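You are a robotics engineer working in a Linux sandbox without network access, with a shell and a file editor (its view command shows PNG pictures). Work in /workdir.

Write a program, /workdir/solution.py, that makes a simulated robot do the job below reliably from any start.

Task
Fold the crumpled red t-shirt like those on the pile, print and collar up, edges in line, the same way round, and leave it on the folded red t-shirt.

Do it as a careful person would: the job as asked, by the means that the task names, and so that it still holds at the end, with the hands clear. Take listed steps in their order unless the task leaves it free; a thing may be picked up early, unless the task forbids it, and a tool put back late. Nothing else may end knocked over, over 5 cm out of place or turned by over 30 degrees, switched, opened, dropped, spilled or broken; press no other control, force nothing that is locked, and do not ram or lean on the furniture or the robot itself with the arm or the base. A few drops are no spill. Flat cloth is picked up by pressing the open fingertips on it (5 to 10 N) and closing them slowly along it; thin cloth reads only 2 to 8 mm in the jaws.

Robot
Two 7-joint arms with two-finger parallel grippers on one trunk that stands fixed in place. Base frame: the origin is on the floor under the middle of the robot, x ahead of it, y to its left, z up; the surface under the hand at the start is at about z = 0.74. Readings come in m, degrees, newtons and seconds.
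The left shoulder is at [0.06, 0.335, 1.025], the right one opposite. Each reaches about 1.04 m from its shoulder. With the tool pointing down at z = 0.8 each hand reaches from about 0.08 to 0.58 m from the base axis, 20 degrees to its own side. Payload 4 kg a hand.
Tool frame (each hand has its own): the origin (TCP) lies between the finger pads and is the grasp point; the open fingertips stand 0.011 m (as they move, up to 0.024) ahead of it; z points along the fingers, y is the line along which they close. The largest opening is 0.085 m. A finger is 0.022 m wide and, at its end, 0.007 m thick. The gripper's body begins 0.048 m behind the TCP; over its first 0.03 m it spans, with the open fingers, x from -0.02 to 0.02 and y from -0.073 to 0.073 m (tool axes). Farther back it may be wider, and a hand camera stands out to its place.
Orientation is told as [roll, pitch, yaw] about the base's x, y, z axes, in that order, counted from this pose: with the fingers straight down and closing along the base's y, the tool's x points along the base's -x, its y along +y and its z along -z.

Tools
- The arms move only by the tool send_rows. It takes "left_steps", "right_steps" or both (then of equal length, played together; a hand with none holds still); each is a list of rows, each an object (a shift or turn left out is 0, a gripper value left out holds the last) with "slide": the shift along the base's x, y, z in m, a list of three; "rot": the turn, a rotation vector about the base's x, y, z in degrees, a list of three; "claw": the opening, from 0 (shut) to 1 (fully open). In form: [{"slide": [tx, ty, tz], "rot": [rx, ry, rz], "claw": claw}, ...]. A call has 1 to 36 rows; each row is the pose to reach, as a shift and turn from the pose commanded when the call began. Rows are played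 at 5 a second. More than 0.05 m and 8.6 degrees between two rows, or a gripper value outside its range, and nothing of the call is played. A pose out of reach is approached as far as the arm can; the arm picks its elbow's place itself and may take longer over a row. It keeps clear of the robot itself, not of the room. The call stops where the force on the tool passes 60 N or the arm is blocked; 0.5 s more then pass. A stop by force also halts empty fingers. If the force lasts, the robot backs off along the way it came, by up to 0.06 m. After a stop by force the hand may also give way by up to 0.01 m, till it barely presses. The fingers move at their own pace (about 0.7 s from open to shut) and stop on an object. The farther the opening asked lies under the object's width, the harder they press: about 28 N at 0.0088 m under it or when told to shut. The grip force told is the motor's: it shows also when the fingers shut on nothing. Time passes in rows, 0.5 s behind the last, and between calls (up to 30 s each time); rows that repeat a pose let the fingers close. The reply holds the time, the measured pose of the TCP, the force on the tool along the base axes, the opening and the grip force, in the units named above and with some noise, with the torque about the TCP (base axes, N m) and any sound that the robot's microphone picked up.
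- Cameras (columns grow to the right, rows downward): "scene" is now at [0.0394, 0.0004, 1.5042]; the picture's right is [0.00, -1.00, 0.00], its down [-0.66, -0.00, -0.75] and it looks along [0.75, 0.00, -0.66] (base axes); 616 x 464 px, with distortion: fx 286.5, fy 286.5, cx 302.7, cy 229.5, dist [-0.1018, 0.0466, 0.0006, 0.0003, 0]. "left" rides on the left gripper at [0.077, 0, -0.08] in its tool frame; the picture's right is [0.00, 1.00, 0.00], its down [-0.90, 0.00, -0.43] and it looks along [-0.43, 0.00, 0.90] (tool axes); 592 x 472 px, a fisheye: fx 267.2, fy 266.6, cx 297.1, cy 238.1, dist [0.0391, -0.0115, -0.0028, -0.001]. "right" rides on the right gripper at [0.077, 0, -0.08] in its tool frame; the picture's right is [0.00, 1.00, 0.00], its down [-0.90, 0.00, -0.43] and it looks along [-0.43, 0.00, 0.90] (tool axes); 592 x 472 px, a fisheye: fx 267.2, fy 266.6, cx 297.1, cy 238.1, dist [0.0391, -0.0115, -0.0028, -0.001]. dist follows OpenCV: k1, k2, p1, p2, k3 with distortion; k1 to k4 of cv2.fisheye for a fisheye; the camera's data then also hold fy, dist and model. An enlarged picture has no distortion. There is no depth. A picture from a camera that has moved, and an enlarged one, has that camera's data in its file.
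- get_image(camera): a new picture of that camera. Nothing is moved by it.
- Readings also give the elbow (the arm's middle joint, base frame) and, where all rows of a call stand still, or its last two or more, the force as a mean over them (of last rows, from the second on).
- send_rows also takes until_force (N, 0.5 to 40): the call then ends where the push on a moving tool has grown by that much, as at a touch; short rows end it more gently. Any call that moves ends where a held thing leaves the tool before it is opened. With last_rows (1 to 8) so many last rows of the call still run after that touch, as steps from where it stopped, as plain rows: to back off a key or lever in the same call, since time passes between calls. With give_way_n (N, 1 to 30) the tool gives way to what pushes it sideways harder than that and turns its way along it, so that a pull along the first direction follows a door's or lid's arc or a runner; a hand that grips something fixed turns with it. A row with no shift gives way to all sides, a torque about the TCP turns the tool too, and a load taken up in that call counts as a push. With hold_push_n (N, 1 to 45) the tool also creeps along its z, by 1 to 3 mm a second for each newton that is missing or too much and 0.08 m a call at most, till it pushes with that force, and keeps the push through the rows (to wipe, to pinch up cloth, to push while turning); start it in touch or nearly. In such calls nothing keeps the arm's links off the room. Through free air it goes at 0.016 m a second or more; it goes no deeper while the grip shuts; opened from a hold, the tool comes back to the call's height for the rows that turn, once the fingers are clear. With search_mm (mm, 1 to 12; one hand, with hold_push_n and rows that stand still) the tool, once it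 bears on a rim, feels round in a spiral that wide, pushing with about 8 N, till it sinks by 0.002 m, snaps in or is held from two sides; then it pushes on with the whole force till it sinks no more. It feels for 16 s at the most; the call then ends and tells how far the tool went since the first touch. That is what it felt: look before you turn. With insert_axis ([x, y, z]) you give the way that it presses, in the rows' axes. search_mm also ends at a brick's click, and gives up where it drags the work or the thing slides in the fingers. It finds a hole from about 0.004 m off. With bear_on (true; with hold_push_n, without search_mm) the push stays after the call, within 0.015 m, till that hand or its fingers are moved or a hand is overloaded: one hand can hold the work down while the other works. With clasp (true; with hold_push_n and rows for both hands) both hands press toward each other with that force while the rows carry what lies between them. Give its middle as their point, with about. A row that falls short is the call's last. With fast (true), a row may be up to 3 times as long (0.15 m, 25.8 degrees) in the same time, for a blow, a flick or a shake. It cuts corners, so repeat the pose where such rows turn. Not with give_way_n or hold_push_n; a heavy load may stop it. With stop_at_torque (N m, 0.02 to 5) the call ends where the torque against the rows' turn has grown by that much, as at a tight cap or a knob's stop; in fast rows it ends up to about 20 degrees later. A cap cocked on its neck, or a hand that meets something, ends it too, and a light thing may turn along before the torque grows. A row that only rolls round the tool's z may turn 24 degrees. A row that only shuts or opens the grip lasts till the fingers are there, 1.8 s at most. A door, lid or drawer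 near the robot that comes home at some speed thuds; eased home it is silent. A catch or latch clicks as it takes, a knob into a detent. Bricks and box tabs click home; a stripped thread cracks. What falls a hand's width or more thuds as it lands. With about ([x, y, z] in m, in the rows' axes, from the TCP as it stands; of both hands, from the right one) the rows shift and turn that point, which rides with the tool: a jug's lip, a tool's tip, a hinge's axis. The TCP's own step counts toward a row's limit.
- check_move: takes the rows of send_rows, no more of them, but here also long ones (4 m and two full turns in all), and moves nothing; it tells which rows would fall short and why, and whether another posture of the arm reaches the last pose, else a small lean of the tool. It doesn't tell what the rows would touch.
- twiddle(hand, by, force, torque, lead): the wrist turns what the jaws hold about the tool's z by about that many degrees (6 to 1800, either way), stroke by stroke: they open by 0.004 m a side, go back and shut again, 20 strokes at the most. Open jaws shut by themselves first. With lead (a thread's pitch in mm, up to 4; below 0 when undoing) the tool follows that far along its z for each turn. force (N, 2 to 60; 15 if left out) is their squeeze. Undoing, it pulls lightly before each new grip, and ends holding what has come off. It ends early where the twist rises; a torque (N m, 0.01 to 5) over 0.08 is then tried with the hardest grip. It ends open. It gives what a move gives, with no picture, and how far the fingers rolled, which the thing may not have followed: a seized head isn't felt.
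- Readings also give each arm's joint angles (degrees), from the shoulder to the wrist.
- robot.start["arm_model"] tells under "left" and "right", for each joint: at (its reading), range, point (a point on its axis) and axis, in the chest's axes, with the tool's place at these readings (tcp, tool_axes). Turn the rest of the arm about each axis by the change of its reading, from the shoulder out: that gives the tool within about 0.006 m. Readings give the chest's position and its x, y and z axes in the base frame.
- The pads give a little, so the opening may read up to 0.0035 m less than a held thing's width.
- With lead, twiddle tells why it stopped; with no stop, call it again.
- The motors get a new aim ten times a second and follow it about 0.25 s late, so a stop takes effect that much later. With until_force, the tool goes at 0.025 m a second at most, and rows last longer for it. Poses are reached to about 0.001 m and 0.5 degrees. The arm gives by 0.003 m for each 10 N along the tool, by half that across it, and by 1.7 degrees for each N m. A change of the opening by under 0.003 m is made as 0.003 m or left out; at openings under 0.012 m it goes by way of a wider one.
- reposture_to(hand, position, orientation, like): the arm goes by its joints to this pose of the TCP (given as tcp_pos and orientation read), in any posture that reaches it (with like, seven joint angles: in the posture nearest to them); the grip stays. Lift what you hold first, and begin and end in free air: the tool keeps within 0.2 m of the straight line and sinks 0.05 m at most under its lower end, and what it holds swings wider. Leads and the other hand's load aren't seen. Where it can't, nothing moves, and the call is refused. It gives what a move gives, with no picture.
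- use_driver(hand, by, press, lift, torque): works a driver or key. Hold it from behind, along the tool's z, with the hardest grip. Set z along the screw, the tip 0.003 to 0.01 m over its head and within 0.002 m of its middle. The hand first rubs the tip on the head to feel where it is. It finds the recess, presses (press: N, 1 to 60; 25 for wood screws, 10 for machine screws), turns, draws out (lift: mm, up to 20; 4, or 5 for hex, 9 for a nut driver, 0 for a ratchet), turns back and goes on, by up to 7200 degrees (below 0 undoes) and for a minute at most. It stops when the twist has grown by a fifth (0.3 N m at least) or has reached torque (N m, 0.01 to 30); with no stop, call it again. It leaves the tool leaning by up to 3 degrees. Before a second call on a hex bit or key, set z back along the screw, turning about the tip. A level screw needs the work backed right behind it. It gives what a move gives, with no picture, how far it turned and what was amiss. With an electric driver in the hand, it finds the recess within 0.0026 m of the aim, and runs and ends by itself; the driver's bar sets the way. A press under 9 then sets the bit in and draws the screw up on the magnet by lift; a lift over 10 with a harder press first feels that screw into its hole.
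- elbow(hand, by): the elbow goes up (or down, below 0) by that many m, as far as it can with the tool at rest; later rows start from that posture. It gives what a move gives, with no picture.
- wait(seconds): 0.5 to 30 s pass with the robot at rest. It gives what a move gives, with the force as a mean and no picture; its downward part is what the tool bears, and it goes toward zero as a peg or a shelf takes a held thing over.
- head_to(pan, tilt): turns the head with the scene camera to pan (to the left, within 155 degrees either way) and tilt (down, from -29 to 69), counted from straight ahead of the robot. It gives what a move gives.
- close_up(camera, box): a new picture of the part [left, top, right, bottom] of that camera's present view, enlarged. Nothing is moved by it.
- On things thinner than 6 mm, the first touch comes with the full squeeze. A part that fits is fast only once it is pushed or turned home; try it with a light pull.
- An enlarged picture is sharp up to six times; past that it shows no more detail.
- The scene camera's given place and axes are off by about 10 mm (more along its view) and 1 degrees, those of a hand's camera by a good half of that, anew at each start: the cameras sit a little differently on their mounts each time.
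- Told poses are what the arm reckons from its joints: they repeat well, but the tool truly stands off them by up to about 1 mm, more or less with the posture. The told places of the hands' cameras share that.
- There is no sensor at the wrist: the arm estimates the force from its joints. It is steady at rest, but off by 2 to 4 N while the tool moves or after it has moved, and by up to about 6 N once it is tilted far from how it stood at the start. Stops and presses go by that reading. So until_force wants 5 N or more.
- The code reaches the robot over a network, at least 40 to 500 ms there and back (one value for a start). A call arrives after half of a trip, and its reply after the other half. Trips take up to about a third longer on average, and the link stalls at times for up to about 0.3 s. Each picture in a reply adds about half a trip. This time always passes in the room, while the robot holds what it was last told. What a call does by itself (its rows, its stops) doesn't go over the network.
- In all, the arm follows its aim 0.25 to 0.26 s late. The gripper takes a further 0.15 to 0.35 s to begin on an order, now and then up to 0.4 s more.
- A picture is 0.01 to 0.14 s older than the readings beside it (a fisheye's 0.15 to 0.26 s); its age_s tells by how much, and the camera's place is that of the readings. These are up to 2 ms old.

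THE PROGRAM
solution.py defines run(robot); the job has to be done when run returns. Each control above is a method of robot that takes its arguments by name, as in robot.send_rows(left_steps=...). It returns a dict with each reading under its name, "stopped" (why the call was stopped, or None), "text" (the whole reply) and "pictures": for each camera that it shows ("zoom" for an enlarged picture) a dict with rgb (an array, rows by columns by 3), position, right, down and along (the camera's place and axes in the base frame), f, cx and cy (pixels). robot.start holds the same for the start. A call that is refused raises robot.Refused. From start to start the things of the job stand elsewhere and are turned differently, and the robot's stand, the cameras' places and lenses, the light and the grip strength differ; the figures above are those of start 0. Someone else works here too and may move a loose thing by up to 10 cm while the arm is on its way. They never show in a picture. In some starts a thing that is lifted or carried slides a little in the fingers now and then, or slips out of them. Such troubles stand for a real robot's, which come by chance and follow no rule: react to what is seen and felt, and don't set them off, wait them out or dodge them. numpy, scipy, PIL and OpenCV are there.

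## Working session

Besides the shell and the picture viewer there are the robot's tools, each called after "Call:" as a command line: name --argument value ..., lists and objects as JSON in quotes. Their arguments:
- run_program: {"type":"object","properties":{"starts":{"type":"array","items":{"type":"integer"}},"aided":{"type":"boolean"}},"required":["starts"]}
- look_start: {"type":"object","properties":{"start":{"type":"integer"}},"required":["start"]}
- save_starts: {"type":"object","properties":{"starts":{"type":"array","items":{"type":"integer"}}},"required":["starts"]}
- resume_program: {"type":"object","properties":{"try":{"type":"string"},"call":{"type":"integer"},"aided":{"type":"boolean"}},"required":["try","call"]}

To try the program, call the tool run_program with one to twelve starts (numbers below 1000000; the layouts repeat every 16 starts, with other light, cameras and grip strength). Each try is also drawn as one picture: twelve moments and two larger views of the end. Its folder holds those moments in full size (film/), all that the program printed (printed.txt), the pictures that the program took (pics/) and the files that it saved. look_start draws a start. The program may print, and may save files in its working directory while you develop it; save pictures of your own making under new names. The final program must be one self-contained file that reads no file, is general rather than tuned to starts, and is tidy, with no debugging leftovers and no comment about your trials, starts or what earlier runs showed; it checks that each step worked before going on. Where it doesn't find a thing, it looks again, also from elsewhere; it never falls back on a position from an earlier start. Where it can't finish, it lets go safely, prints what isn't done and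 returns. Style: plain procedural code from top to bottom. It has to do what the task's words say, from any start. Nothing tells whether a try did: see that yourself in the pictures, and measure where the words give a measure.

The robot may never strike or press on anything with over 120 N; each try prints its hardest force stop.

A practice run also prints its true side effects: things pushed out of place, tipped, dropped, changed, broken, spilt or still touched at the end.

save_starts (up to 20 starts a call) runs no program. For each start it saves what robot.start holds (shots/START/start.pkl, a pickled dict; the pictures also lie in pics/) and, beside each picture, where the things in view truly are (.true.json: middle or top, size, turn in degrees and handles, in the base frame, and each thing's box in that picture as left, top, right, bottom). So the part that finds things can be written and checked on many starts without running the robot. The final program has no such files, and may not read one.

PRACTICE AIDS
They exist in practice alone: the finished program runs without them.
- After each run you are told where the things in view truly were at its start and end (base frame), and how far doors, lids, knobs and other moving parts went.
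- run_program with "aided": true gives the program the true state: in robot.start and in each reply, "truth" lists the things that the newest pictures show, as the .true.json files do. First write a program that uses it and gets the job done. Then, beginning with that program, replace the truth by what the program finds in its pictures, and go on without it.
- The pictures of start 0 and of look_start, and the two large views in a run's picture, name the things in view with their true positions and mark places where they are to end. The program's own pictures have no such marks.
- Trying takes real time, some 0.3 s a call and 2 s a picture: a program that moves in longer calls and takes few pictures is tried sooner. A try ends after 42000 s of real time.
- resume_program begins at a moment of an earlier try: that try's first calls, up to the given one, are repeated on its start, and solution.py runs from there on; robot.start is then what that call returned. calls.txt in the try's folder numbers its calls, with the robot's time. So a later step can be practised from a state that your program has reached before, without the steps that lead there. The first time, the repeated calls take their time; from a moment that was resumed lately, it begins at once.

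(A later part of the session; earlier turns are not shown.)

```bash
cd /workdir/dev; cat mk.sh; wc -l *.py; cat core.py
```

```text
#!/bin/bash
cd /workdir/dev
cat "$@" > /workdir/solution.py
python3 -c "import ast;ast.parse(open('/workdir/solution.py').read())" && echo built
  141 base.py
   38 cam.py
  232 core.py
   27 e2.py
   55 e3.py
   14 e4.py
  145 e5.py
  165 e6.py
   51 kin.py
   77 mock.py
   15 mont.py
   34 ov.py
  120 prim.py
   37 r1.py
  149 r2.py
  129 see.py
   25 strip.py
   23 t5.py
   21 t6.py
    9 t7.py
   15 t8.py
   16 t9.py
 1538 total
import time
import numpy as np
import cv2
from scipy.spatial.transform import Rotation

SIDE = {'left': 1, 'right': -1}
OTHER = {'left': 'right', 'right': 'left'}
FINGER = 0.0245
TABLE = 0.74
S = {}


class Trouble(Exception):
    pass


def log(*a):
    with open('log.txt', 'a') as f:
        print(*a, file=f)


def unit(v):
    return np.asarray(v, float) / max(np.linalg.norm(v), 1e-9)


def heading(v):
    return np.degrees(np.arctan2(v[1], v[0]))


def toward(a):
    return np.array([np.cos(np.radians(a)), np.sin(np.radians(a))])


def wrap(a, near=0.0, period=360.0):
    return near + (a - near + period / 2) % period - period / 2


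def pose(xy, z, yaw, lean=(0.0, 0.0), claw=np.nan):
    """Fingertip place, height over the table, heading of the camera's side, lean of the fingers, opening."""
    return np.array([xy[0], xy[1], z, yaw, lean[0], lean[1], claw], float)


def tool_axis(lean):
    a = np.radians(np.hypot(*lean))
    return np.r_[np.sin(a) * unit(lean), -np.cos(a)]


def tcp_of(p):
    return p[:3] + [0, 0, TABLE] - FINGER * tool_axis(p[4:6])


def rot_of(p):
    return Rotation.from_rotvec([p[5], -p[4], 0], degrees=True) * Rotation.from_euler('z', p[3] + 180, degrees=True)


def measured(h, near=0.0):
    r = S['last']
    R = Rotation.from_euler('xyz', r[h + '_orientation'], degrees=True)
    z = R.apply([0, 0, -1])
    lean = unit(z[:2]) * np.degrees(np.arctan2(np.hypot(z[0], z[1]), -z[2]))
    yaw = (Rotation.from_rotvec([lean[1], -lean[0], 0], degrees=True).inv() * R).as_euler('xyz', degrees=True)[2] - 180
    tip = np.array(r[h + '_tcp_pos']) + FINGER * z
    return pose(tip, tip[2] - TABLE, wrap(yaw, near), lean)


def shoulder(h):
    return np.array([0.06, 0.335 * SIDE[h], 1.025 - TABLE])


def azimuth(h, xy):
    return heading(np.array(xy[:2]) - shoulder(h)[:2])


def init(robot):
    S.update(robot=robot, cmd={}, t0=time.time(), last=robot.start)
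    for h in SIDE:
        S['cmd'][h] = measured(h, azimuth(h, robot.start[h + '_tcp_pos']) - robot.start[h + '_joint angles'][6] * SIDE[h])


def status(tag='', hands=('left', 'right')):
    r = S['last']
    s = '[%s] t=%.1f real=%.0f stop=%s' % (tag, r['t'], time.time() - S['t0'], (r.get('stopped') or '')[:70])
    for h in hands:
        s += '\n     %s %s F=%s w=%.4f g=%.0f q=%s' % (h[0], ' '.join(['%.3f' % v for v in measured(h)[:3]] + ['%.0f' % v for v in measured(h)[3:6]]), r[h + '_ft_force'], r[h + '_gripper_width'], r[h + '_gripper_force'], [int(a) for a in r[h + '_joint angles']])
    known = ('t:', 'left_', 'right_', 'chest', 'head pan', 'right joints allow', 'left joints allow')
    for line in r['text'].split('\n'):
        if line and not line.startswith(known + ('stopped in',)):
            s += '\n     ! ' + line
    log(s)


def truth(name='red t-shirt'):
    for t in S['last'].get('truth') or []:
        if t['name'] == name:
            return t


def play(paths, tag='', **kw):
    """Send the rows; tells whether all of them were played."""
    n = max(len(p) for p in paths.values())
    for a in range(0, n, 36):
        args = {}
        for h, path in paths.items():
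            p0 = S['cmd'][h]
            rows = []
            for p in path[a:a + 36]:
                row = {'slide': (tcp_of(p) - tcp_of(p0)).tolist(), 'rot': (rot_of(p) * rot_of(p0).inv()).as_rotvec(degrees=True).tolist()}
                if not np.isnan(p[6]):
                    row['claw'] = float(np.clip(p[6], 0, 1))
                rows.append(row)
            args[h + '_steps'] = rows
            S['cmd'][h] = np.r_[p[:6], np.nan]
        reply = S['last'] = S['robot'].send_rows(**args, **kw)
        short = bool(reply['stopped']) or 'out of reach' in reply['text']
        for h in paths:
            p = measured(h, S['cmd'][h][3])
            if short or np.linalg.norm(p[:3] - S['cmd'][h][:3]) > 0.015:
                S['cmd'][h] = p
        status(tag, list(paths))
        if short:
            return False
    return True


def reachable(h, p, lean):
    z = tool_axis(lean)
    arm = np.array(p[:3]) - 0.334 * z - shoulder(h)
    d = np.linalg.norm(arm)
    if not 0.30 < d < 0.705:
        return False
    bend = np.arccos((d * d + 0.314 ** 2 - 0.421 ** 2) / (2 * d * 0.314))
    return np.degrees(np.arccos(z @ arm / d) - bend) < 100


def within_reach(h, p):
    """The same pose, leaned no more than the arm needs."""
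    out = toward(azimuth(h, p))
    for a in sorted(range(-50, 81), key=abs):
        if reachable(h, p, p[4:6] + out * a):
            return np.r_[p[:4], p[4:6] + out * a, p[6]]
    return p


def move(ways, step=0.045, hold=0, fast=False, tag='', **kw):
    """Take each hand through its list of poses, in step with the other one."""
    step, turn = (0.11, 21.0) if fast else (step, 8.0)
    at = {h: S['cmd'][h] for h in ways}
    paths = {h: [] for h in ways}
    for k in range(max(len(w) for w in ways.values())):
        goal = {h: within_reach(h, w[min(k, len(w) - 1)]) for h, w in ways.items()}
        n = max(max(np.linalg.norm((p - at[h])[:3]) / step, np.linalg.norm((p - at[h])[3:6]) / turn) for h, p in goal.items())
        n = max(1, int(np.ceil(n)))
        for h, p in goal.items():
            paths[h] += [np.r_[at[h][:6] + (p[:6] - at[h][:6]) * i / n, p[6]] for i in range(1, n + 1)]
        at = goal
    for h in paths:
        paths[h] += [paths[h][-1]] * hold
    return play(paths, tag=tag, **(dict(kw, fast=True) if fast else kw))


def shifted(p, dxy=(0, 0), dz=0.0, claw=np.nan, lean=None, yaw=None):
    return pose(p[:2] + dxy, p[2] + dz, p[3] if yaw is None else yaw, p[4:6] if lean is None else lean, claw)


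def placed(p, xy, z, claw=np.nan, lean=None, yaw=None):
    return shifted(p, np.array(xy) - p[:2], z - p[2], claw, lean, yaw)


def inward(h, a):
    return np.array([0.0, -SIDE[h] * a])


def grip(h, xy, closing, z=0.001, lean=0.0, slack=0, camera=None):
    """A pinch pose with both fingertips level; `lean` keeps the wrist on the hand's own side."""
    best = None
    for turn in range(-slack, slack + 1, 5):
        across = toward(closing + turn + 90)
        for a in range(-64, 65, 2):
            cost = (turn / 30) ** 2 + (a / 45) ** 2 + (max(0, lean + SIDE[h] * across[1] * a) / 6) ** 2
            if (best is None or cost < best[0]) and reachable(h, np.r_[xy, z], across * a) and reachable(h, np.r_[xy, z + 0.05], across * a):
                best = cost, closing + turn + 90, across * a
    if best is None:
        raise Trouble('the cloth is out of reach')
    yaw = wrap(best[1], azimuth(h, xy) if camera is None else camera, 180)
    if toward(yaw) @ best[2] < -25:
        yaw += 180
    return pose(xy, z + 0.011 * np.sin(np.radians(np.hypot(*best[2]))), wrap(yaw, azimuth(h, xy)), best[2])


def opened(p, claw, dz=0.0):
    """The pose at this opening; open fingers are shorter, so the hand goes in a little."""
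    q = shifted(p, dz=dz, claw=claw)
    q[:3] += tool_axis(p[4:6]) * (FINGER - np.interp(claw, [0, 0.3, 0.6, 1.0], [FINGER, 0.024, 0.0205, 0.011]))
    return q


def holds(h):
    return S['last'][h + '_gripper_width'] > 0.0008


def pinch(grips, claw=0.42, over=0.06):
    if not move({h: [opened(g, claw, over)] for h, g in grips.items()}, fast=True, tag='above'):
        return False
    steps = ((1, 0.03), (1, 0.01), (1, 0.002), (0.85, -0.001), (0.5, 0), (0, -0.001), (0, 0), (0, 0.001), (0, 0.002))
    return move({h: [opened(g, claw * f, dz) for f, dz in steps] for h, g in grips.items()}, tag='pinch') and all(holds(h) for h in grips)


def let_go(p, sweep, claw=0.35, rise=0.09):
    """Poses that open the jaws, comb the cloth along `sweep` and rise."""
    steps = ((0.02, 0), (0.06, 0), (0.12, 0), (0.3, 0), (0.6, 0), (1.0, 0.002), (1.15, 0.02), (1.15, 0.055), (1.15, rise))
    return [shifted(p, np.array(sweep) * f, dz + 0.0003 * i, claw) for i, (f, dz) in enumerate(steps)]


def snap(cam):
    S['last'] = S['robot'].get_image(camera=cam)
    t = truth()
    if t:
        log('   truth', cam, 'own', t.get('own_corners'), 'neck', t.get('neck'), 'open', t.get('lies_open'), 'top', t.get('top_z'))
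    return S['last']['pictures'][cam]


def head(pan, tilt):
    S['last'] = S['robot'].head_to(pan=float(pan), tilt=float(tilt))


def parked(h):
    return pose((0.42, 0.44 * SIDE[h]), 0.28, 0.0, claw=0.42)


def look_down(h, xy, z=0.3):
    move({h: [pose(xy, z, 0.0, claw=1.0)], OTHER[h]: [parked(OTHER[h])]}, fast=True, hold=1, tag='look')
    return snap(h)
```

```bash
cd /workdir/dev; cat see.py; cat r2.py
```

```text
from scipy.optimize import least_squares
from scipy.spatial import cKDTree

HALF_SHIRT = [(0, 0), (0, 0.153), (0.257, 0.157), (0.258, 0.2), (0.335, 0.24), (0.393, 0.135), (0.444, 0.052), (0.424, 0.025), (0.422, 0)]
SHIRT = np.array(HALF_SHIRT + [(u, -v) for u, v in HALF_SHIRT[-2:0:-1]])


def corrected(pic, fix):
    axes = np.array([pic['right'], pic['down'], pic['along']], float)
    right, down, along = Rotation.from_rotvec(fix[3:]).as_matrix() @ axes
    return dict(pic, right=right, down=down, along=along, position=np.array(pic['position']) + fix[:3] @ axes)


def on_plane(pic, uv, z):
    """Where the rays through these pixels meet the level z over the table."""
    uv = np.asarray(uv, float).reshape(-1, 1, 2)
    K = np.array([[pic['f'], 0, pic['cx']], [0, pic.get('fy', pic['f']), pic['cy']], [0, 0, 1]], float)
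    undistort = cv2.fisheye.undistortPoints if pic.get('model') == 'fisheye' else cv2.undistortPoints
    n = undistort(uv, K, np.array(pic.get('dist', np.zeros(4)), float)).reshape(-1, 2)
    d = n[:, :1] * pic['right'] + n[:, 1:] * pic['down'] + pic['along']
    return pic['position'][:2] + d[:, :2] * ((TABLE + z - pic['position'][2]) / np.minimum(d[:, 2], -0.05))[:, None]


def redness(rgb):
    rgb = cv2.GaussianBlur(rgb.astype(np.float32), (0, 0), 0.9)
    return rgb[..., 0] / (rgb[..., 1] + rgb[..., 2] + 4)


def red_contours(pic):
    """Pixel outlines of the red things in a picture."""
    r = cv2.resize(redness(pic['rgb']), None, fx=2, fy=2, interpolation=cv2.INTER_LINEAR)
    if (r > 1.05).sum() < 400:
        return []
    level = np.median(r[r > 1.05])
    mask = cv2.morphologyEx((r > 0.72 * level).astype(np.uint8), cv2.MORPH_OPEN, np.ones((3, 3)))
    found = []
    for c in cv2.findContours(mask, cv2.RETR_EXTERNAL, cv2.CHAIN_APPROX_NONE)[0]:
        if cv2.contourArea(c) > 600:
            inside = cv2.drawContours(np.zeros_like(mask), [c], 0, 1, -1) & mask
            if np.median(r[inside > 0]) > 0.88 * level:
                found.append(c[:, 0] / 2.0 - 0.25)
    return found


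def area_of(shape):
    return cv2.contourArea(shape.astype(np.float32))


def middle_of(shape):
    m = cv2.moments(shape.astype(np.float32))
    return np.array([m['m10'], m['m01']]) / m['m00']


def evenly(shape, step=0.002):
    loop = np.vstack([shape, shape[:1]])
    s = np.r_[0, np.cumsum(np.linalg.norm(np.diff(loop, axis=0), axis=1))]
    t = np.arange(0, s[-1], step)
    return np.c_[np.interp(t, s, loop[:, 0]), np.interp(t, s, loop[:, 1])]


def contour_near(pic, xy, z, within=0.25):
    """The pixel outline of the piece of red cloth nearest to xy."""
    best = None
    for c in red_contours(pic):
        shape = on_plane(pic, c, z)
        if area_of(shape) > 0.012:
            d = np.linalg.norm(middle_of(shape) - xy)
            if d < within:
                best, within = c, d
    return best


def outline(pic, xy, z=0.003, within=0.25):
    c = contour_near(pic, xy, z, within)
    if c is None:
        raise Trouble('the shirt is not in view')
    return evenly(on_plane(pic, c, z))


def gaps(points, shape):
    """Signed distances of points from a closed outline."""
    t = np.roll(shape, -3, 0) - np.roll(shape, 3, 0)
    n = np.c_[t[:, 1], -t[:, 0]] / np.maximum(np.linalg.norm(t, axis=1), 1e-9)[:, None]
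    d, k = cKDTree(shape).query(points)
    along = ((points - shape[k]) * n[k]).sum(1)
    return np.where(d < 0.004, along, np.sign(along) * d)


def mount_error(pics, xy):
    """The camera's error on its mount that makes several views of the flat cloth agree."""
    contours = [contour_near(p, xy, 0.003) for p in pics]
    spread = np.r_[[0.005] * 3, [0.008] * 3]

    def misfit(f, scale):
        shapes = [on_plane(corrected(p, f * spread), c, 0.003) for p, c in zip(pics, contours)]
        d = np.concatenate([gaps(shapes[i - 1][::8], shapes[i]) for i in range(len(pics))]) / scale
        return np.r_[0.5 * np.sign(d) * np.sqrt(np.log1p(d * d)), f]
    f = np.zeros(6)
    for scale in (0.006, 0.0015):
        f = least_squares(misfit, f, args=(scale,), max_nfev=15).x
    return f * spread


def frame_of(q):
    u = toward(np.degrees(q[2]))
    return np.array(q[:2]), u, np.array([u[1], -u[0]])


def fit_shirt(shape, guess):
    """Middle of the hem, the way to the collar and the way across, with the shirt's own outline laid there."""
    model = evenly(SHIRT)
    u = toward(guess)
    q = np.r_[middle_of(shape) - u * middle_of(SHIRT)[0], np.radians(guess)]

    def laid(q):
        o, u, v = frame_of(q)
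        return o + model[:, :1] * u + model[:, 1:] * v
    for scale in (0.02, 0.004):
        q = least_squares(lambda q: gaps(laid(q)[::3], shape), q, loss='cauchy', f_scale=scale, x_scale=[1, 1, 4], max_nfev=20).x
    return (*frame_of(q), laid(q))


def edge_from(shape, start, way, band=0.008):
    """The point where the outline ends, going from `start` along `way`."""
    d = shape - start
    near = np.abs(d @ [-way[1], way[0]]) < band
    if not near.any():
        raise Trouble('no edge of cloth where one should be')
    return start + way * (d[near] @ way).max()
V = dict(hallow=-0.005, sallow=0.0, carry='straddle', bite=0.012, cz=0.001, cclaw=0.55, comb=0.03, combz=0.014, drag=0.025)


def view(h, xy, z=0.28, yaw=0.0):
    move({h: [pose(xy, z, yaw, claw=1.0)], OTHER[h]: [parked(OTHER[h])]}, fast=True, hold=1, tag='look')
    return corrected(snap(h), S['fix'][h])


def arc(p, to, height, z, lean=None, yaw=None, n=8):
    lean = p[4:6] if lean is None else lean
    yaw = p[3] if yaw is None else yaw
    return [placed(p, p[:2] + (to - p[:2]) * (1 - np.cos(np.pi * f)) / 2, p[2] + (z - p[2]) * f + height * np.sin(np.pi * f), lean=p[4:6] + (lean - p[4:6]) * f, yaw=p[3] + (yaw - p[3]) * f) for f in np.linspace(0, 1, n + 1)[1:]]


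def edge_pinch(grips, outs, claw):
    """The inner finger stands still on the cloth while the outer one sweeps the edge up to it."""
    half = claw * 0.0425
    if len(grips) == 1:
        idle = OTHER[next(iter(grips))]
        if np.linalg.norm((S['cmd'][idle] - parked(idle))[:3]) > 0.05:
            move({idle: [parked(idle)]}, fast=True, tag='park')
    if not move({h: [opened(shifted(g, outs[h] * half), claw, 0.06)] for h, g in grips.items()}, fast=True, tag='above'):
        return False
    steps = ((1, 0.03), (1, 0.01), (1, 0.002), (0.85, -0.001), (0.55, 0), (0.25, -0.0005), (0, -0.001), (0, 0), (0, 0.001), (0, 0.002))
    return move({h: [opened(shifted(g, outs[h] * half * f), claw * f, dz) for f, dz in steps] for h, g in grips.items()}, tag='pinch') and all(holds(h) for h in grips)


def flip(h, edge, out, to, across, bite, z, comb):
    g = grip(h, edge - out * bite, heading(out), slack=15, camera=0)
    out = toward(wrap(g[3] + 90, heading(out), 180))
    if not edge_pinch({h: g}, {h: out}, (bite + 0.008) / 0.085):
        raise Trouble('flip pinch')
    after = out - 2 * across * (out @ across)
    way = arc(g, to, 0.3 * np.linalg.norm(to - g[:2]) + 0.01, z, np.zeros(2), g[3] + wrap(heading(-after) - heading(out)), 6)
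    if not move({h: way + let_go(way[-1], after * comb, 0.3, 0.08)}, tag='flip'):
        raise Trouble('flip')


def both(*pairs):
    return {h: [p[h] for p in pairs] for h in SIDE}


def sides():
    c = np.array(truth()['centre'][:2])
    pics = [view('right', c + d, 0.28, yaw) for d, yaw in (((0, -0.03), 80), ((0.03, 0.08), 0), ((0.03, -0.08), 0))]
    S['fix']['right'] = mount_error(pics, c)
    log('fix', S['fix']['right'].round(4))
    shape = outline(corrected(pics[2], S['fix']['right']), c)
    o, u, v, model = fit_shirt(shape, 180)
    log('frame', o, u, 'neck', edge_from(shape, o, u))
    half = 0.09
    cuffs = {}
    for h, s in SIDE.items():
        out = unit(s * v * 0.89 - u * 0.46)
        cuffs[h] = edge_from(shape, o + u * 0.3 + s * v * 0.215, out, 0.012), out
    for h in ('right', 'left'):
        s = SIDE[h]
        e = edge_from(shape, o + u * 0.025, s * v)
        r = s * (e - o) @ v - 0.018 - half
        flip(h, e, s * v, e - s * v * (0.018 + 2 * r - V['hallow']), v, 0.018, 0.008, 0.025)
        shape = outline(view('right', o + u * 0.18), c)
    for h in ('right', 'left'):
        s = SIDE[h]
        e0, out = cuffs[h]
        e = edge_from(shape, e0 - u * 0.015, out, 0.012)
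        p = e0 - out * 0.022
        r = s * (p - o) @ v - half
        log('cuff', e0, e)
        flip(h, e, out, p - s * v * (2 * r - V['sallow']), v, 0.022, 0.012, 0.035)
        shape = outline(view('right', o + u * 0.18), c)
    return o, u, v


def strip_frame(c):
    shape = outline(view('right', c + [0.04, 0]), c, 0.006)
    (mx, my), (a, b), ang = cv2.minAreaRect(shape.astype(np.float32))
    u = toward(wrap(ang, 180, 90)); v = np.array([u[1], -u[0]]); m = np.array([mx, my])
    return shape, m, u, v


def halve():
    shape, m, u, v = strip_frame(np.array(truth()['centre'][:2]))
    hem, top = ((shape - m) @ u).min(), ((shape - m) @ u).max()
    log('strip', m, u, hem, top, [(round((edge_from(shape, m + u * a, v) - m) @ v, 3), round((edge_from(shape, m + u * a, -v) - m) @ v, 3)) for a in (-0.2, -0.1, 0, 0.08, 0.16)])
    line = top - 0.22 + (V['bite'] if V['carry'] == 'top' else 0)
    grips, to = {}, {}
    for h, s in SIDE.items():
        side = edge_from(shape, m + u * (hem + 0.025), s * v)
        e = edge_from(shape, side - s * v * 0.022, -u)
        grips[h] = grip(h, e + u * 0.02, heading(u), lean=22, slack=60, camera=90)
        to[h] = m + u * (2 * line - (grips[h][:2] - m) @ u - 0.015) + s * v * 0.066
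    outs = {h: toward(wrap(g[3] + 90, heading(-u), 180)) for h, g in grips.items()}
    move({h: [shifted(g, inward(h, -0.04), 0.12, 0.42)] for h, g in grips.items()}, fast=True, tag='near')
    if not edge_pinch(grips, outs, 0.36):
        raise Trouble('hem pinch')
    ways = {h: arc(g, to[h], 0.11, 0.026, inward(h, 28), wrap(heading(v), g[3], 180), 10) for h, g in grips.items()}
    move({h: w + let_go(w[-1], u * 0.02) for h, w in ways.items()}, tag='half fold')


def deliver():
    pile = truth('red pile')
    shape, m, u, v = strip_frame(np.array(truth()['centre'][:2]))
    head(0, 55); zoom_on(m, 0.02)
    fold = ((shape - m) @ u).min()
    log('packet', m, u, fold, ((shape - m) @ u).max(), ((shape - m) @ v).max())
    px, py, pz = pile['top']
    f = toward(pile['yaw'] + 90); side = np.array([-f[1], f[0]]); mid = np.array([px, py]); pz -= TABLE
    goal = {h: mid - f * (0.114 - 0.015) + SIDE[h] * side * 0.068 for h in SIDE}
    lean = {'left': 12.0, 'right': 28.0}
    grips = {h: grip(h, m + u * (fold + V['bite']) + SIDE[h] * v * 0.068, heading(u), z=V['cz'], lean=lean[h], slack=30, camera=90) for h in SIDE}
    move({h: [shifted(g, inward(h, -0.04), 0.12, 0.42)] for h, g in grips.items()}, fast=True, tag='near')
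    if not pinch(grips, V['cclaw']):
        raise Trouble('packet pinch')
    snap('left'); snap('right')
    turn = heading(f) - heading(-u)

    def over(dx, z):
        return {h: placed(g, goal[h] + f * dx, pz + z, yaw=g[3] + turn) for h, g in grips.items()}
    lift = [{h: shifted(g, u * a, z) for h, g in grips.items()} for a, z in ((0.01, 0.04), (0.07, 0.14), (0.17, 0.23), (0.18, 0.3))]
    move(both(*lift, over(0.21 + V['drag'], 0.25)), hold=2, tag='carry')
    head(25, 50); zoom_on(mid + f * 0.1, pz + 0.12)
    move(both(over(0.21 + V['drag'], 0.21), over(0.1, 0.115), over(0.02, 0.035), over(0, V['combz'])), step=0.03, tag='place')
    snap('left')
    move({h: let_go(S['cmd'][h], -f * V['comb'], 0.4) for h in SIDE}, tag='free')
    view('left', mid + [0.05, 0], 0.26)
    move({'left': [pose((0.45, 0.7), 0.3, 30)]}, fast=True)
    zoom_on(mid, pz)


def zoom_on(xy, z, size=0.2):
    p = snap('scene')
    d = np.r_[xy, TABLE + z] - p['position']
    a, b, r = np.array([d @ p['right'], d @ p['down'], size]) / (d @ p['along']) * p['f']
    box = [max(0, p['cx'] + a - r), max(0, p['cy'] + b - r * 0.75), min(615, p['cx'] + a + r), min(463, p['cy'] + b + r * 0.75)]
    S['last'] = S['robot'].close_up(camera='scene', box=[int(x) for x in box])


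def run(robot):
    init(robot)
    S['fix'] = {h: np.zeros(6) for h in SIDE}
    snap('scene')
    try:
        sides()
        snap('scene')
        halve()
        snap('scene')
        deliver()
    except Trouble as e:
        print('stopped:', e)
```

```bash
cd /workdir/dev; cat e6.py; ls ../runs ../runs/010*; cat ../runs/010_start6/calls.txt | head -60
```

```text
BASE = dict(over=False, unroll='drag', lift=0.05, arc=0.7, roll=25, short=0.0, half='hem', carry='top', bite=0.028, cz=0.005, cclaw=0.42, comb=0.03, combz=0.011, drag=0.025)
VARIANTS = {
    579: dict(),
    544: dict(carry='straddle', bite=0.014, cz=0.001, arc=0.45),
    516: dict(unroll='hang', short=-0.008),
    601: dict(over=True, half='collar', carry='straddle', bite=0.014, cz=0.001),
    533: dict(lift=0.15, cz=0.001, arc=1.0),
    560: dict(over=True, half='collar', roll=0),
    526: dict(over=True, carry='straddle', bite=0.014, cz=0.001, comb=0.0),
    588: dict(over=True, cz=0.008, drag=0.05),
    627: dict(over=True, lift=0.1, cclaw=0.3, bite=0.022),
    490: dict(unroll='hang', half='collar', carry='straddle', bite=0.02, cz=0.001, cclaw=0.55),
    548: dict(lift=0.02, roll=0, arc=0.45, cclaw=0.55, bite=0.035, combz=0.016),
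    502: dict(lift=0.1, short=-0.008, carry='straddle', bite=0.02, cz=0.001, cclaw=0.55, comb=0.05),
}


def corners(cam='scene'):
    snap(cam)
    return np.array(truth()['own_corners'])[:, :2]


def need(ok, what):
    if not ok:
        snap('scene')
        raise Trouble(what)


def pinch_twice(grips, claw=0.42):
    if pinch(grips, claw):
        return True
    log('second pinch')
    move({h: [shifted(S['cmd'][h], dz=0.001, claw=claw), shifted(S['cmd'][h], dz=0.002, claw=claw), shifted(S['cmd'][h], dz=0.05, claw=claw)] for h in grips})
    return pinch({h: shifted(g, dz=-0.002) for h, g in grips.items()}, claw + 0.08)


def arc(p, to, height, z, lean, n=8):
    """Poses from p over to `to` on half an ellipse."""
    return [placed(p, p[:2] + (to - p[:2]) * (1 - np.cos(a)) / 2, p[2] + (z - p[2]) * a / np.pi + height * np.sin(a), lean=p[4:6] + (lean - p[4:6]) * a / np.pi) for a in np.linspace(0, np.pi, n + 1)[1:]]


def work(V):
    t = truth()
    c = np.array(t['centre'][:2])
    pile = truth('red pile')
    edge = pile['top'][0] - 0.25
    yc = min(0.0, pile['top'][1] - 0.40)
    xc = max(0.48, edge + 0.17)
    tip = np.array(t['own_corners'][3][:2])
    d = unit(c - tip)
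    g = grip('right', tip + d * 0.014, heading(d) + 90)
    move({'left': [parked('left')], 'right': [shifted(g, dz=0.15, claw=0.5)]}, fast=True, tag='start')
    need(pinch_twice({'right': g}, 0.5), 'first pinch')
    way = toward(100)
    yaw = wrap(g[3] + wrap(heading(-way) - heading(d)), 20)
    end = np.array([xc - 0.03, yc + 0.17])
    need(move({'right': [shifted(g, dz=0.18), pose(end - way * 0.37, 0.46, (g[3] + 2 * yaw) / 3)]}, hold=1, tag='lift'), 'lift')
    last = pose(end, 0.012, yaw)
    need(move({'right': [pose(end - way * 0.37, 0.38, yaw), pose(end - way * 0.17, 0.13, yaw), last] + let_go(last, way * 0.01)}, tag='drag'), 'drag')
    look_down('right', (xc + 0.05, yc - 0.02))
    own = corners()
    a, b = own[3], own[2]
    d = unit(b - a)
    need(pinch_twice({'left': grip('left', a + d * 0.014, heading(d) + 90, slack=20), 'right': grip('right', b - d * 0.014, heading(d) + 90, slack=20)}), 'sleeves')
    xs = edge + (0.005 if V['over'] else 0.035)
    xs = max(xs, 0.29)
    yaws = {h: wrap(90, S['cmd'][h][3], 180) for h in SIDE}

    def pair(x, z, span, lean=0.0, **kw):
        return {h: pose((x, yc + SIDE[h] * span / 2), z, yaws[h], inward(h, lean), **kw) for h in SIDE}

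    def both(*pairs):
        return {h: [p[h] for p in pairs] for h in SIDE}
    up = {h: shifted(S['cmd'][h], dz=0.15) for h in SIDE}
    need(move(both(up, pair(min(xs + 0.25, 0.6), 0.37, 0.44, 20)), hold=2, tag='hang'), 'hang')
    head(np.degrees(np.arctan2(yc, 0.55)), 48)
    snap('scene')
    rows = [pair(xs + 0.3, 0.34, 0.44, 20), pair(xs + 0.24, 0.26, 0.44, 20)]
    rows += [pair(xs + 0.06, 0.14, 0.44, 10), pair(xs - 0.04, 0.1, 0.44, 5), pair(xs - 0.03, 0.03, 0.44), pair(xs, 0.008, 0.445)] if V['over'] else [pair(xs + 0.1, 0.1, 0.44, 10), pair(xs, 0.008, 0.445)]
    ways = both(*rows)
    need(move({h: w + let_go(w[-1], (0, 0.025 * SIDE[h])) for h, w in ways.items()}, tag='lay'), 'lay')
    look_down('right', (xs + 0.2, yc))
    own = corners()
    hl, hr = sorted(own[:2], key=lambda p: -p[1])
    e = unit(hl - hr); n = np.array([e[1], -e[0]])
    need(pinch_twice({'left': grip('left', hl - e * 0.018 - n * 0.012, heading(e), camera=0), 'right': grip('right', hr + e * 0.018 - n * 0.012, heading(e), camera=0)}), 'hem')
    yaws = {h: 0.0 for h in SIDE}
    xh = (hl[0] + hr[0]) / 2 - 0.012
    if V['unroll'] == 'drag':
        xe = xs + 0.308 + (0.125 if V['over'] else 0.2)
        rows = [pair(xh + 0.03, V['lift'], 0.272), pair(xe - 0.05, V['lift'], 0.272), pair(xe, 0.003, 0.274)]
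    else:
        xe = max(edge + 0.03, 0.27) + 0.41
        rows = [pair(xh - 0.05, 0.2, 0.272, 10), pair(0.42, 0.45, 0.272, 20), pair(0.42, 0.451, 0.272, 20), pair(xe - 0.36, 0.41, 0.272, 20), pair(xe - 0.15, 0.14, 0.272, 10), pair(xe, 0.003, 0.274)]
    ways = both(*rows)
    need(move({h: w + let_go(w[-1], (0.002, 0), 0.45) for h, w in ways.items()}, tag='unroll'), 'unroll')
    look_down('right', (xe - 0.15, yc))
    own = corners()
    neck = np.array(truth()['neck'][:2])
    hl, hr = sorted(own[:2], key=lambda p: -p[1])
    u = unit(neck - (hl + hr) / 2); v = np.array([u[1], -u[0]])
    o = (hl + hr) / 2
    log('frame', o, u, [(((p - o) @ u).round(3), ((p - o) @ v).round(3)) for p in list(own) + [neck]])
    need((neck - o) @ u > 0.36, 'not flat')
    for far in ('right', 'left'):
        s = SIDE[far]; near = OTHER[far]
        own = corners()
        hem = max(own[:2], key=lambda p: s * p @ v); sl = max(own[2:], key=lambda p: s * p @ v)
        grips = {far: grip(far, hem + u * 0.016 - s * v * 0.012, heading(u), lean=15, slack=60), near: grip(near, sl - u * 0.008 - s * v * 0.02, heading(u), lean=30, slack=20)}
        move({h: [shifted(g, inward(h, -0.04), 0.12, 0.42)] for h, g in grips.items()}, fast=True, tag='near')
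        need(pinch_twice(grips), 'side pinch')
        ways = {}
        for h, g in grips.items():
            r = s * (g[:2] - o) @ v - 0.09
            lean = inward(h, 30 + V['roll']) if h == near else np.zeros(2)
            ways[h] = arc(g, g[:2] - s * v * (2 * r - V['short']), r * V['arc'], 0.012, lean)
            ways[h] += let_go(ways[h][-1], -s * v * 0.02)
        need(move(ways, tag='side fold'), 'side fold')
        look_down('right', o + u * 0.15, 0.26)
    top = 0.41
    line = top - 0.222
    if V['half'] == 'hem':
        shift = V['bite'] if V['carry'] == 'top' else 0.0
        grips = {h: grip(h, o + u * 0.014 + SIDE[h] * v * 0.064, heading(u), lean=22, slack=60, camera=90) for h in SIDE}
        to = {h: g[:2] + u * (2 * (line + shift - 0.014) - 0.01) for h, g in grips.items()}
        sweep, edge_u, body = u * 0.02, line + shift, u
    else:
        shift = V['bite'] if V['carry'] == 'top' else 0.0
        grips = {h: grip(h, o + u * 0.378 + SIDE[h] * v * 0.068, heading(u), lean=22, slack=30, camera=90) for h in SIDE}
        to = {h: g[:2] - u * (2 * (0.378 - line + shift) - 0.01) for h, g in grips.items()}
        sweep, edge_u, body = -u * 0.035, line - shift, -u
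    move({h: [shifted(g, inward(h, -0.04), 0.12, 0.42)] for h, g in grips.items()}, fast=True, tag='near')
    need(pinch_twice(grips), 'half pinch')
    ways = {h: arc(g, to[h], 0.18 * V['arc'], 0.018, inward(h, 28), 10) for h, g in grips.items()}
    need(move({h: w + let_go(w[-1], sweep) for h, w in ways.items()}, tag='half fold'), 'half fold')
    look_down('right', o + u * edge_u + body * 0.11 + [0.05, 0], 0.22)
    px, py, pz = pile['top']
    f = toward(pile['yaw'] + 90); side = np.array([-f[1], f[0]]); mid = np.array([px, py]); pz -= TABLE
    goal = {h: mid - f * (0.114 - (0.012 if V['carry'] == 'straddle' else 0.012)) + SIDE[h] * side * 0.068 for h in SIDE}
    lean = {'left': 12.0, 'right': 28.0}
    grips = {h: grip(h, o + u * edge_u + body * V['bite'] + SIDE[h] * v * 0.068, heading(u), z=V['cz'], lean=lean[h], slack=30, camera=90) for h in SIDE}
    move({h: [shifted(g, inward(h, -0.04), 0.12, 0.42)] for h, g in grips.items()}, fast=True, tag='near')
    need(pinch_twice(grips, V['cclaw']), 'packet pinch')
    turn = heading(f) - heading(-u)

    def over(dx, z):
        return {h: placed(g, goal[h] + f * dx, pz + z, yaw=g[3] + turn) for h, g in grips.items()}
    lift = [{h: shifted(g, body * a, z) for h, g in grips.items()} for a, z in ((0.01, 0.04), (0.07, 0.14), (0.17, 0.23), (0.18, 0.3))]
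    need(move(both(*lift, over(0.21 + V['drag'], 0.25)), hold=2, tag='carry'), 'carry')
    head(25, 50); snap('scene')
    need(move(both(over(0.21 + V['drag'], 0.21), over(0.1, 0.115), over(0.02, 0.035), over(0, V['combz'])), step=0.03, tag='place'), 'place')
    snap('scene')
    move({h: let_go(S['cmd'][h], -f * V['comb'], 0.4) for h in SIDE}, tag='free')
    look_down('left', mid + [0.05, 0], 0.26)
    snap('scene')


def run(robot):
    init(robot)
    V = dict(BASE, **VARIANTS[int(round(truth()['centre'][0] * 1000))])
    log(V)
    try:
        work(V)
    except Trouble as e:
        print('stopped:', e)
../runs:
002_start1
003_start1
003_start4
003_start7
004_start1
004_start12
004_start2
004_start4
004_start5
004_start7
005_start1
005_start12
005_start2
005_start4
005_start5
005_start7
006_start0
006_start2
006_start5
007_start0
007_start1
007_start12
007_start14
007_start15
007_start2
007_start3
007_start4
007_start5
007_start6
007_start7
007_start8
008_start15
009_start2
010_start0
010_start1
010_start12
010_start14
010_start15
010_start2
010_start3
010_start4
010_start5
010_start6
010_start7
010_start8
011_start6
012_start6

../runs/010_start0:
calls.txt
film
film.png
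log.txt
pics
printed.txt
solution.py

../runs/010_start1:
calls.txt
film
film.png
log.txt
pics
printed.txt
solution.py

../runs/010_start12:
calls.txt
film
film.png
log.txt
pics
printed.txt
solution.py

../runs/010_start14:
calls.txt
film
film.png
log.txt
pics
printed.txt
solution.py

../runs/010_start15:
calls.txt
film
film.png
log.txt
pics
printed.txt
solution.py

../runs/010_start2:
calls.txt
film
film.png
log.txt
pics
printed.txt
solution.py

../runs/010_start3:
calls.txt
film
film.png
log.txt
pics
printed.txt
solution.py

../runs/010_start4:
calls.txt
film
film.png
log.txt
pics
printed.txt
solution.py

../runs/010_start5:
calls.txt
film
film.png
log.txt
pics
printed.txt
solution.py

../runs/010_start6:
calls.txt
film
film.png
log.txt
pics
printed.txt
solution.py

../runs/010_start7:
calls.txt
film
film.png
log.txt
pics
printed.txt
solution.py

../runs/010_start8:
calls.txt
film
film.png
log.txt
pics
printed.txt
solution.py
1 2.7 s send_rows
2 3.5 s send_rows
3 6.5 s send_rows
4 9.8 s send_rows
5 16.4 s send_rows
6 19.2 s send_rows
7 19.3 s get_image
8 19.3 s get_image
9 21.4 s send_rows
10 24.5 s send_rows
11 28.0 s send_rows
12 29.1 s head_to
13 29.1 s get_image
14 35.1 s send_rows
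15 37.8 s send_rows
16 37.8 s get_image
17 37.9 s get_image
18 40.1 s send_rows
19 44.6 s send_rows
20 50.5 s send_rows
21 52.8 s send_rows
22 52.8 s get_image
23 52.9 s get_image
24 53.0 s get_image
25 56.1 s send_rows
26 57.6 s send_rows
27 65.7 s send_rows
28 70.4 s send_rows
29 72.7 s send_rows
30 72.8 s get_image
31 72.8 s get_image
32 75.2 s send_rows
33 75.9 s send_rows
34 79.4 s send_rows
35 84.1 s send_rows
36 86.8 s send_rows
37 86.8 s get_image
38 89.9 s send_rows
39 90.8 s send_rows
40 94.5 s send_rows
41 95.8 s send_rows
42 97.2 s send_rows
43 100.3 s send_rows
44 100.4 s get_image
```

Call:
resume_program --try "010_start6" --call 23 --aided true

```text
start 6: the program ran to its end; ended at 157 s after 59 calls; force stops 0; side effects: none; picture: runs/013_start6/film.png
truly, at the start (base frame, m): red pile top [0.516, 0.32, 0.794], turned -90.0 degrees; red t-shirt middle [0.56, -0.315, 0.766], its own corners (two of the hem, then the upper outer ends) [[0.547, -0.33, 0.741], [0.613, -0.317, 0.741], [0.654, -0.308, 0.745], [0.468, -0.353, 0.741]], the middle of its top edge [0.668, -0.353, 0.741], 24% lying open; folded red t-shirt middle [0.511, 0.316, 0.783], turned -89.0 degrees; folded red t-shirt middle [0.521, 0.32, 0.762], turned -91.0 degrees; shirt board middle [0.516, 0.32, 0.746], turned -90.0 degrees
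truly, at the end (base frame, m): red pile top [0.516, 0.32, 0.794], turned -90.0 degrees; red t-shirt middle [0.498, 0.318, 0.806], its own corners (two of the hem, then the upper outer ends) [[0.548, 0.375, 0.799], [0.57, 0.258, 0.797], [0.571, 0.309, 0.795], [0.563, 0.32, 0.797]], the middle of its top edge [0.621, 0.311, 0.795], 34% lying open
```

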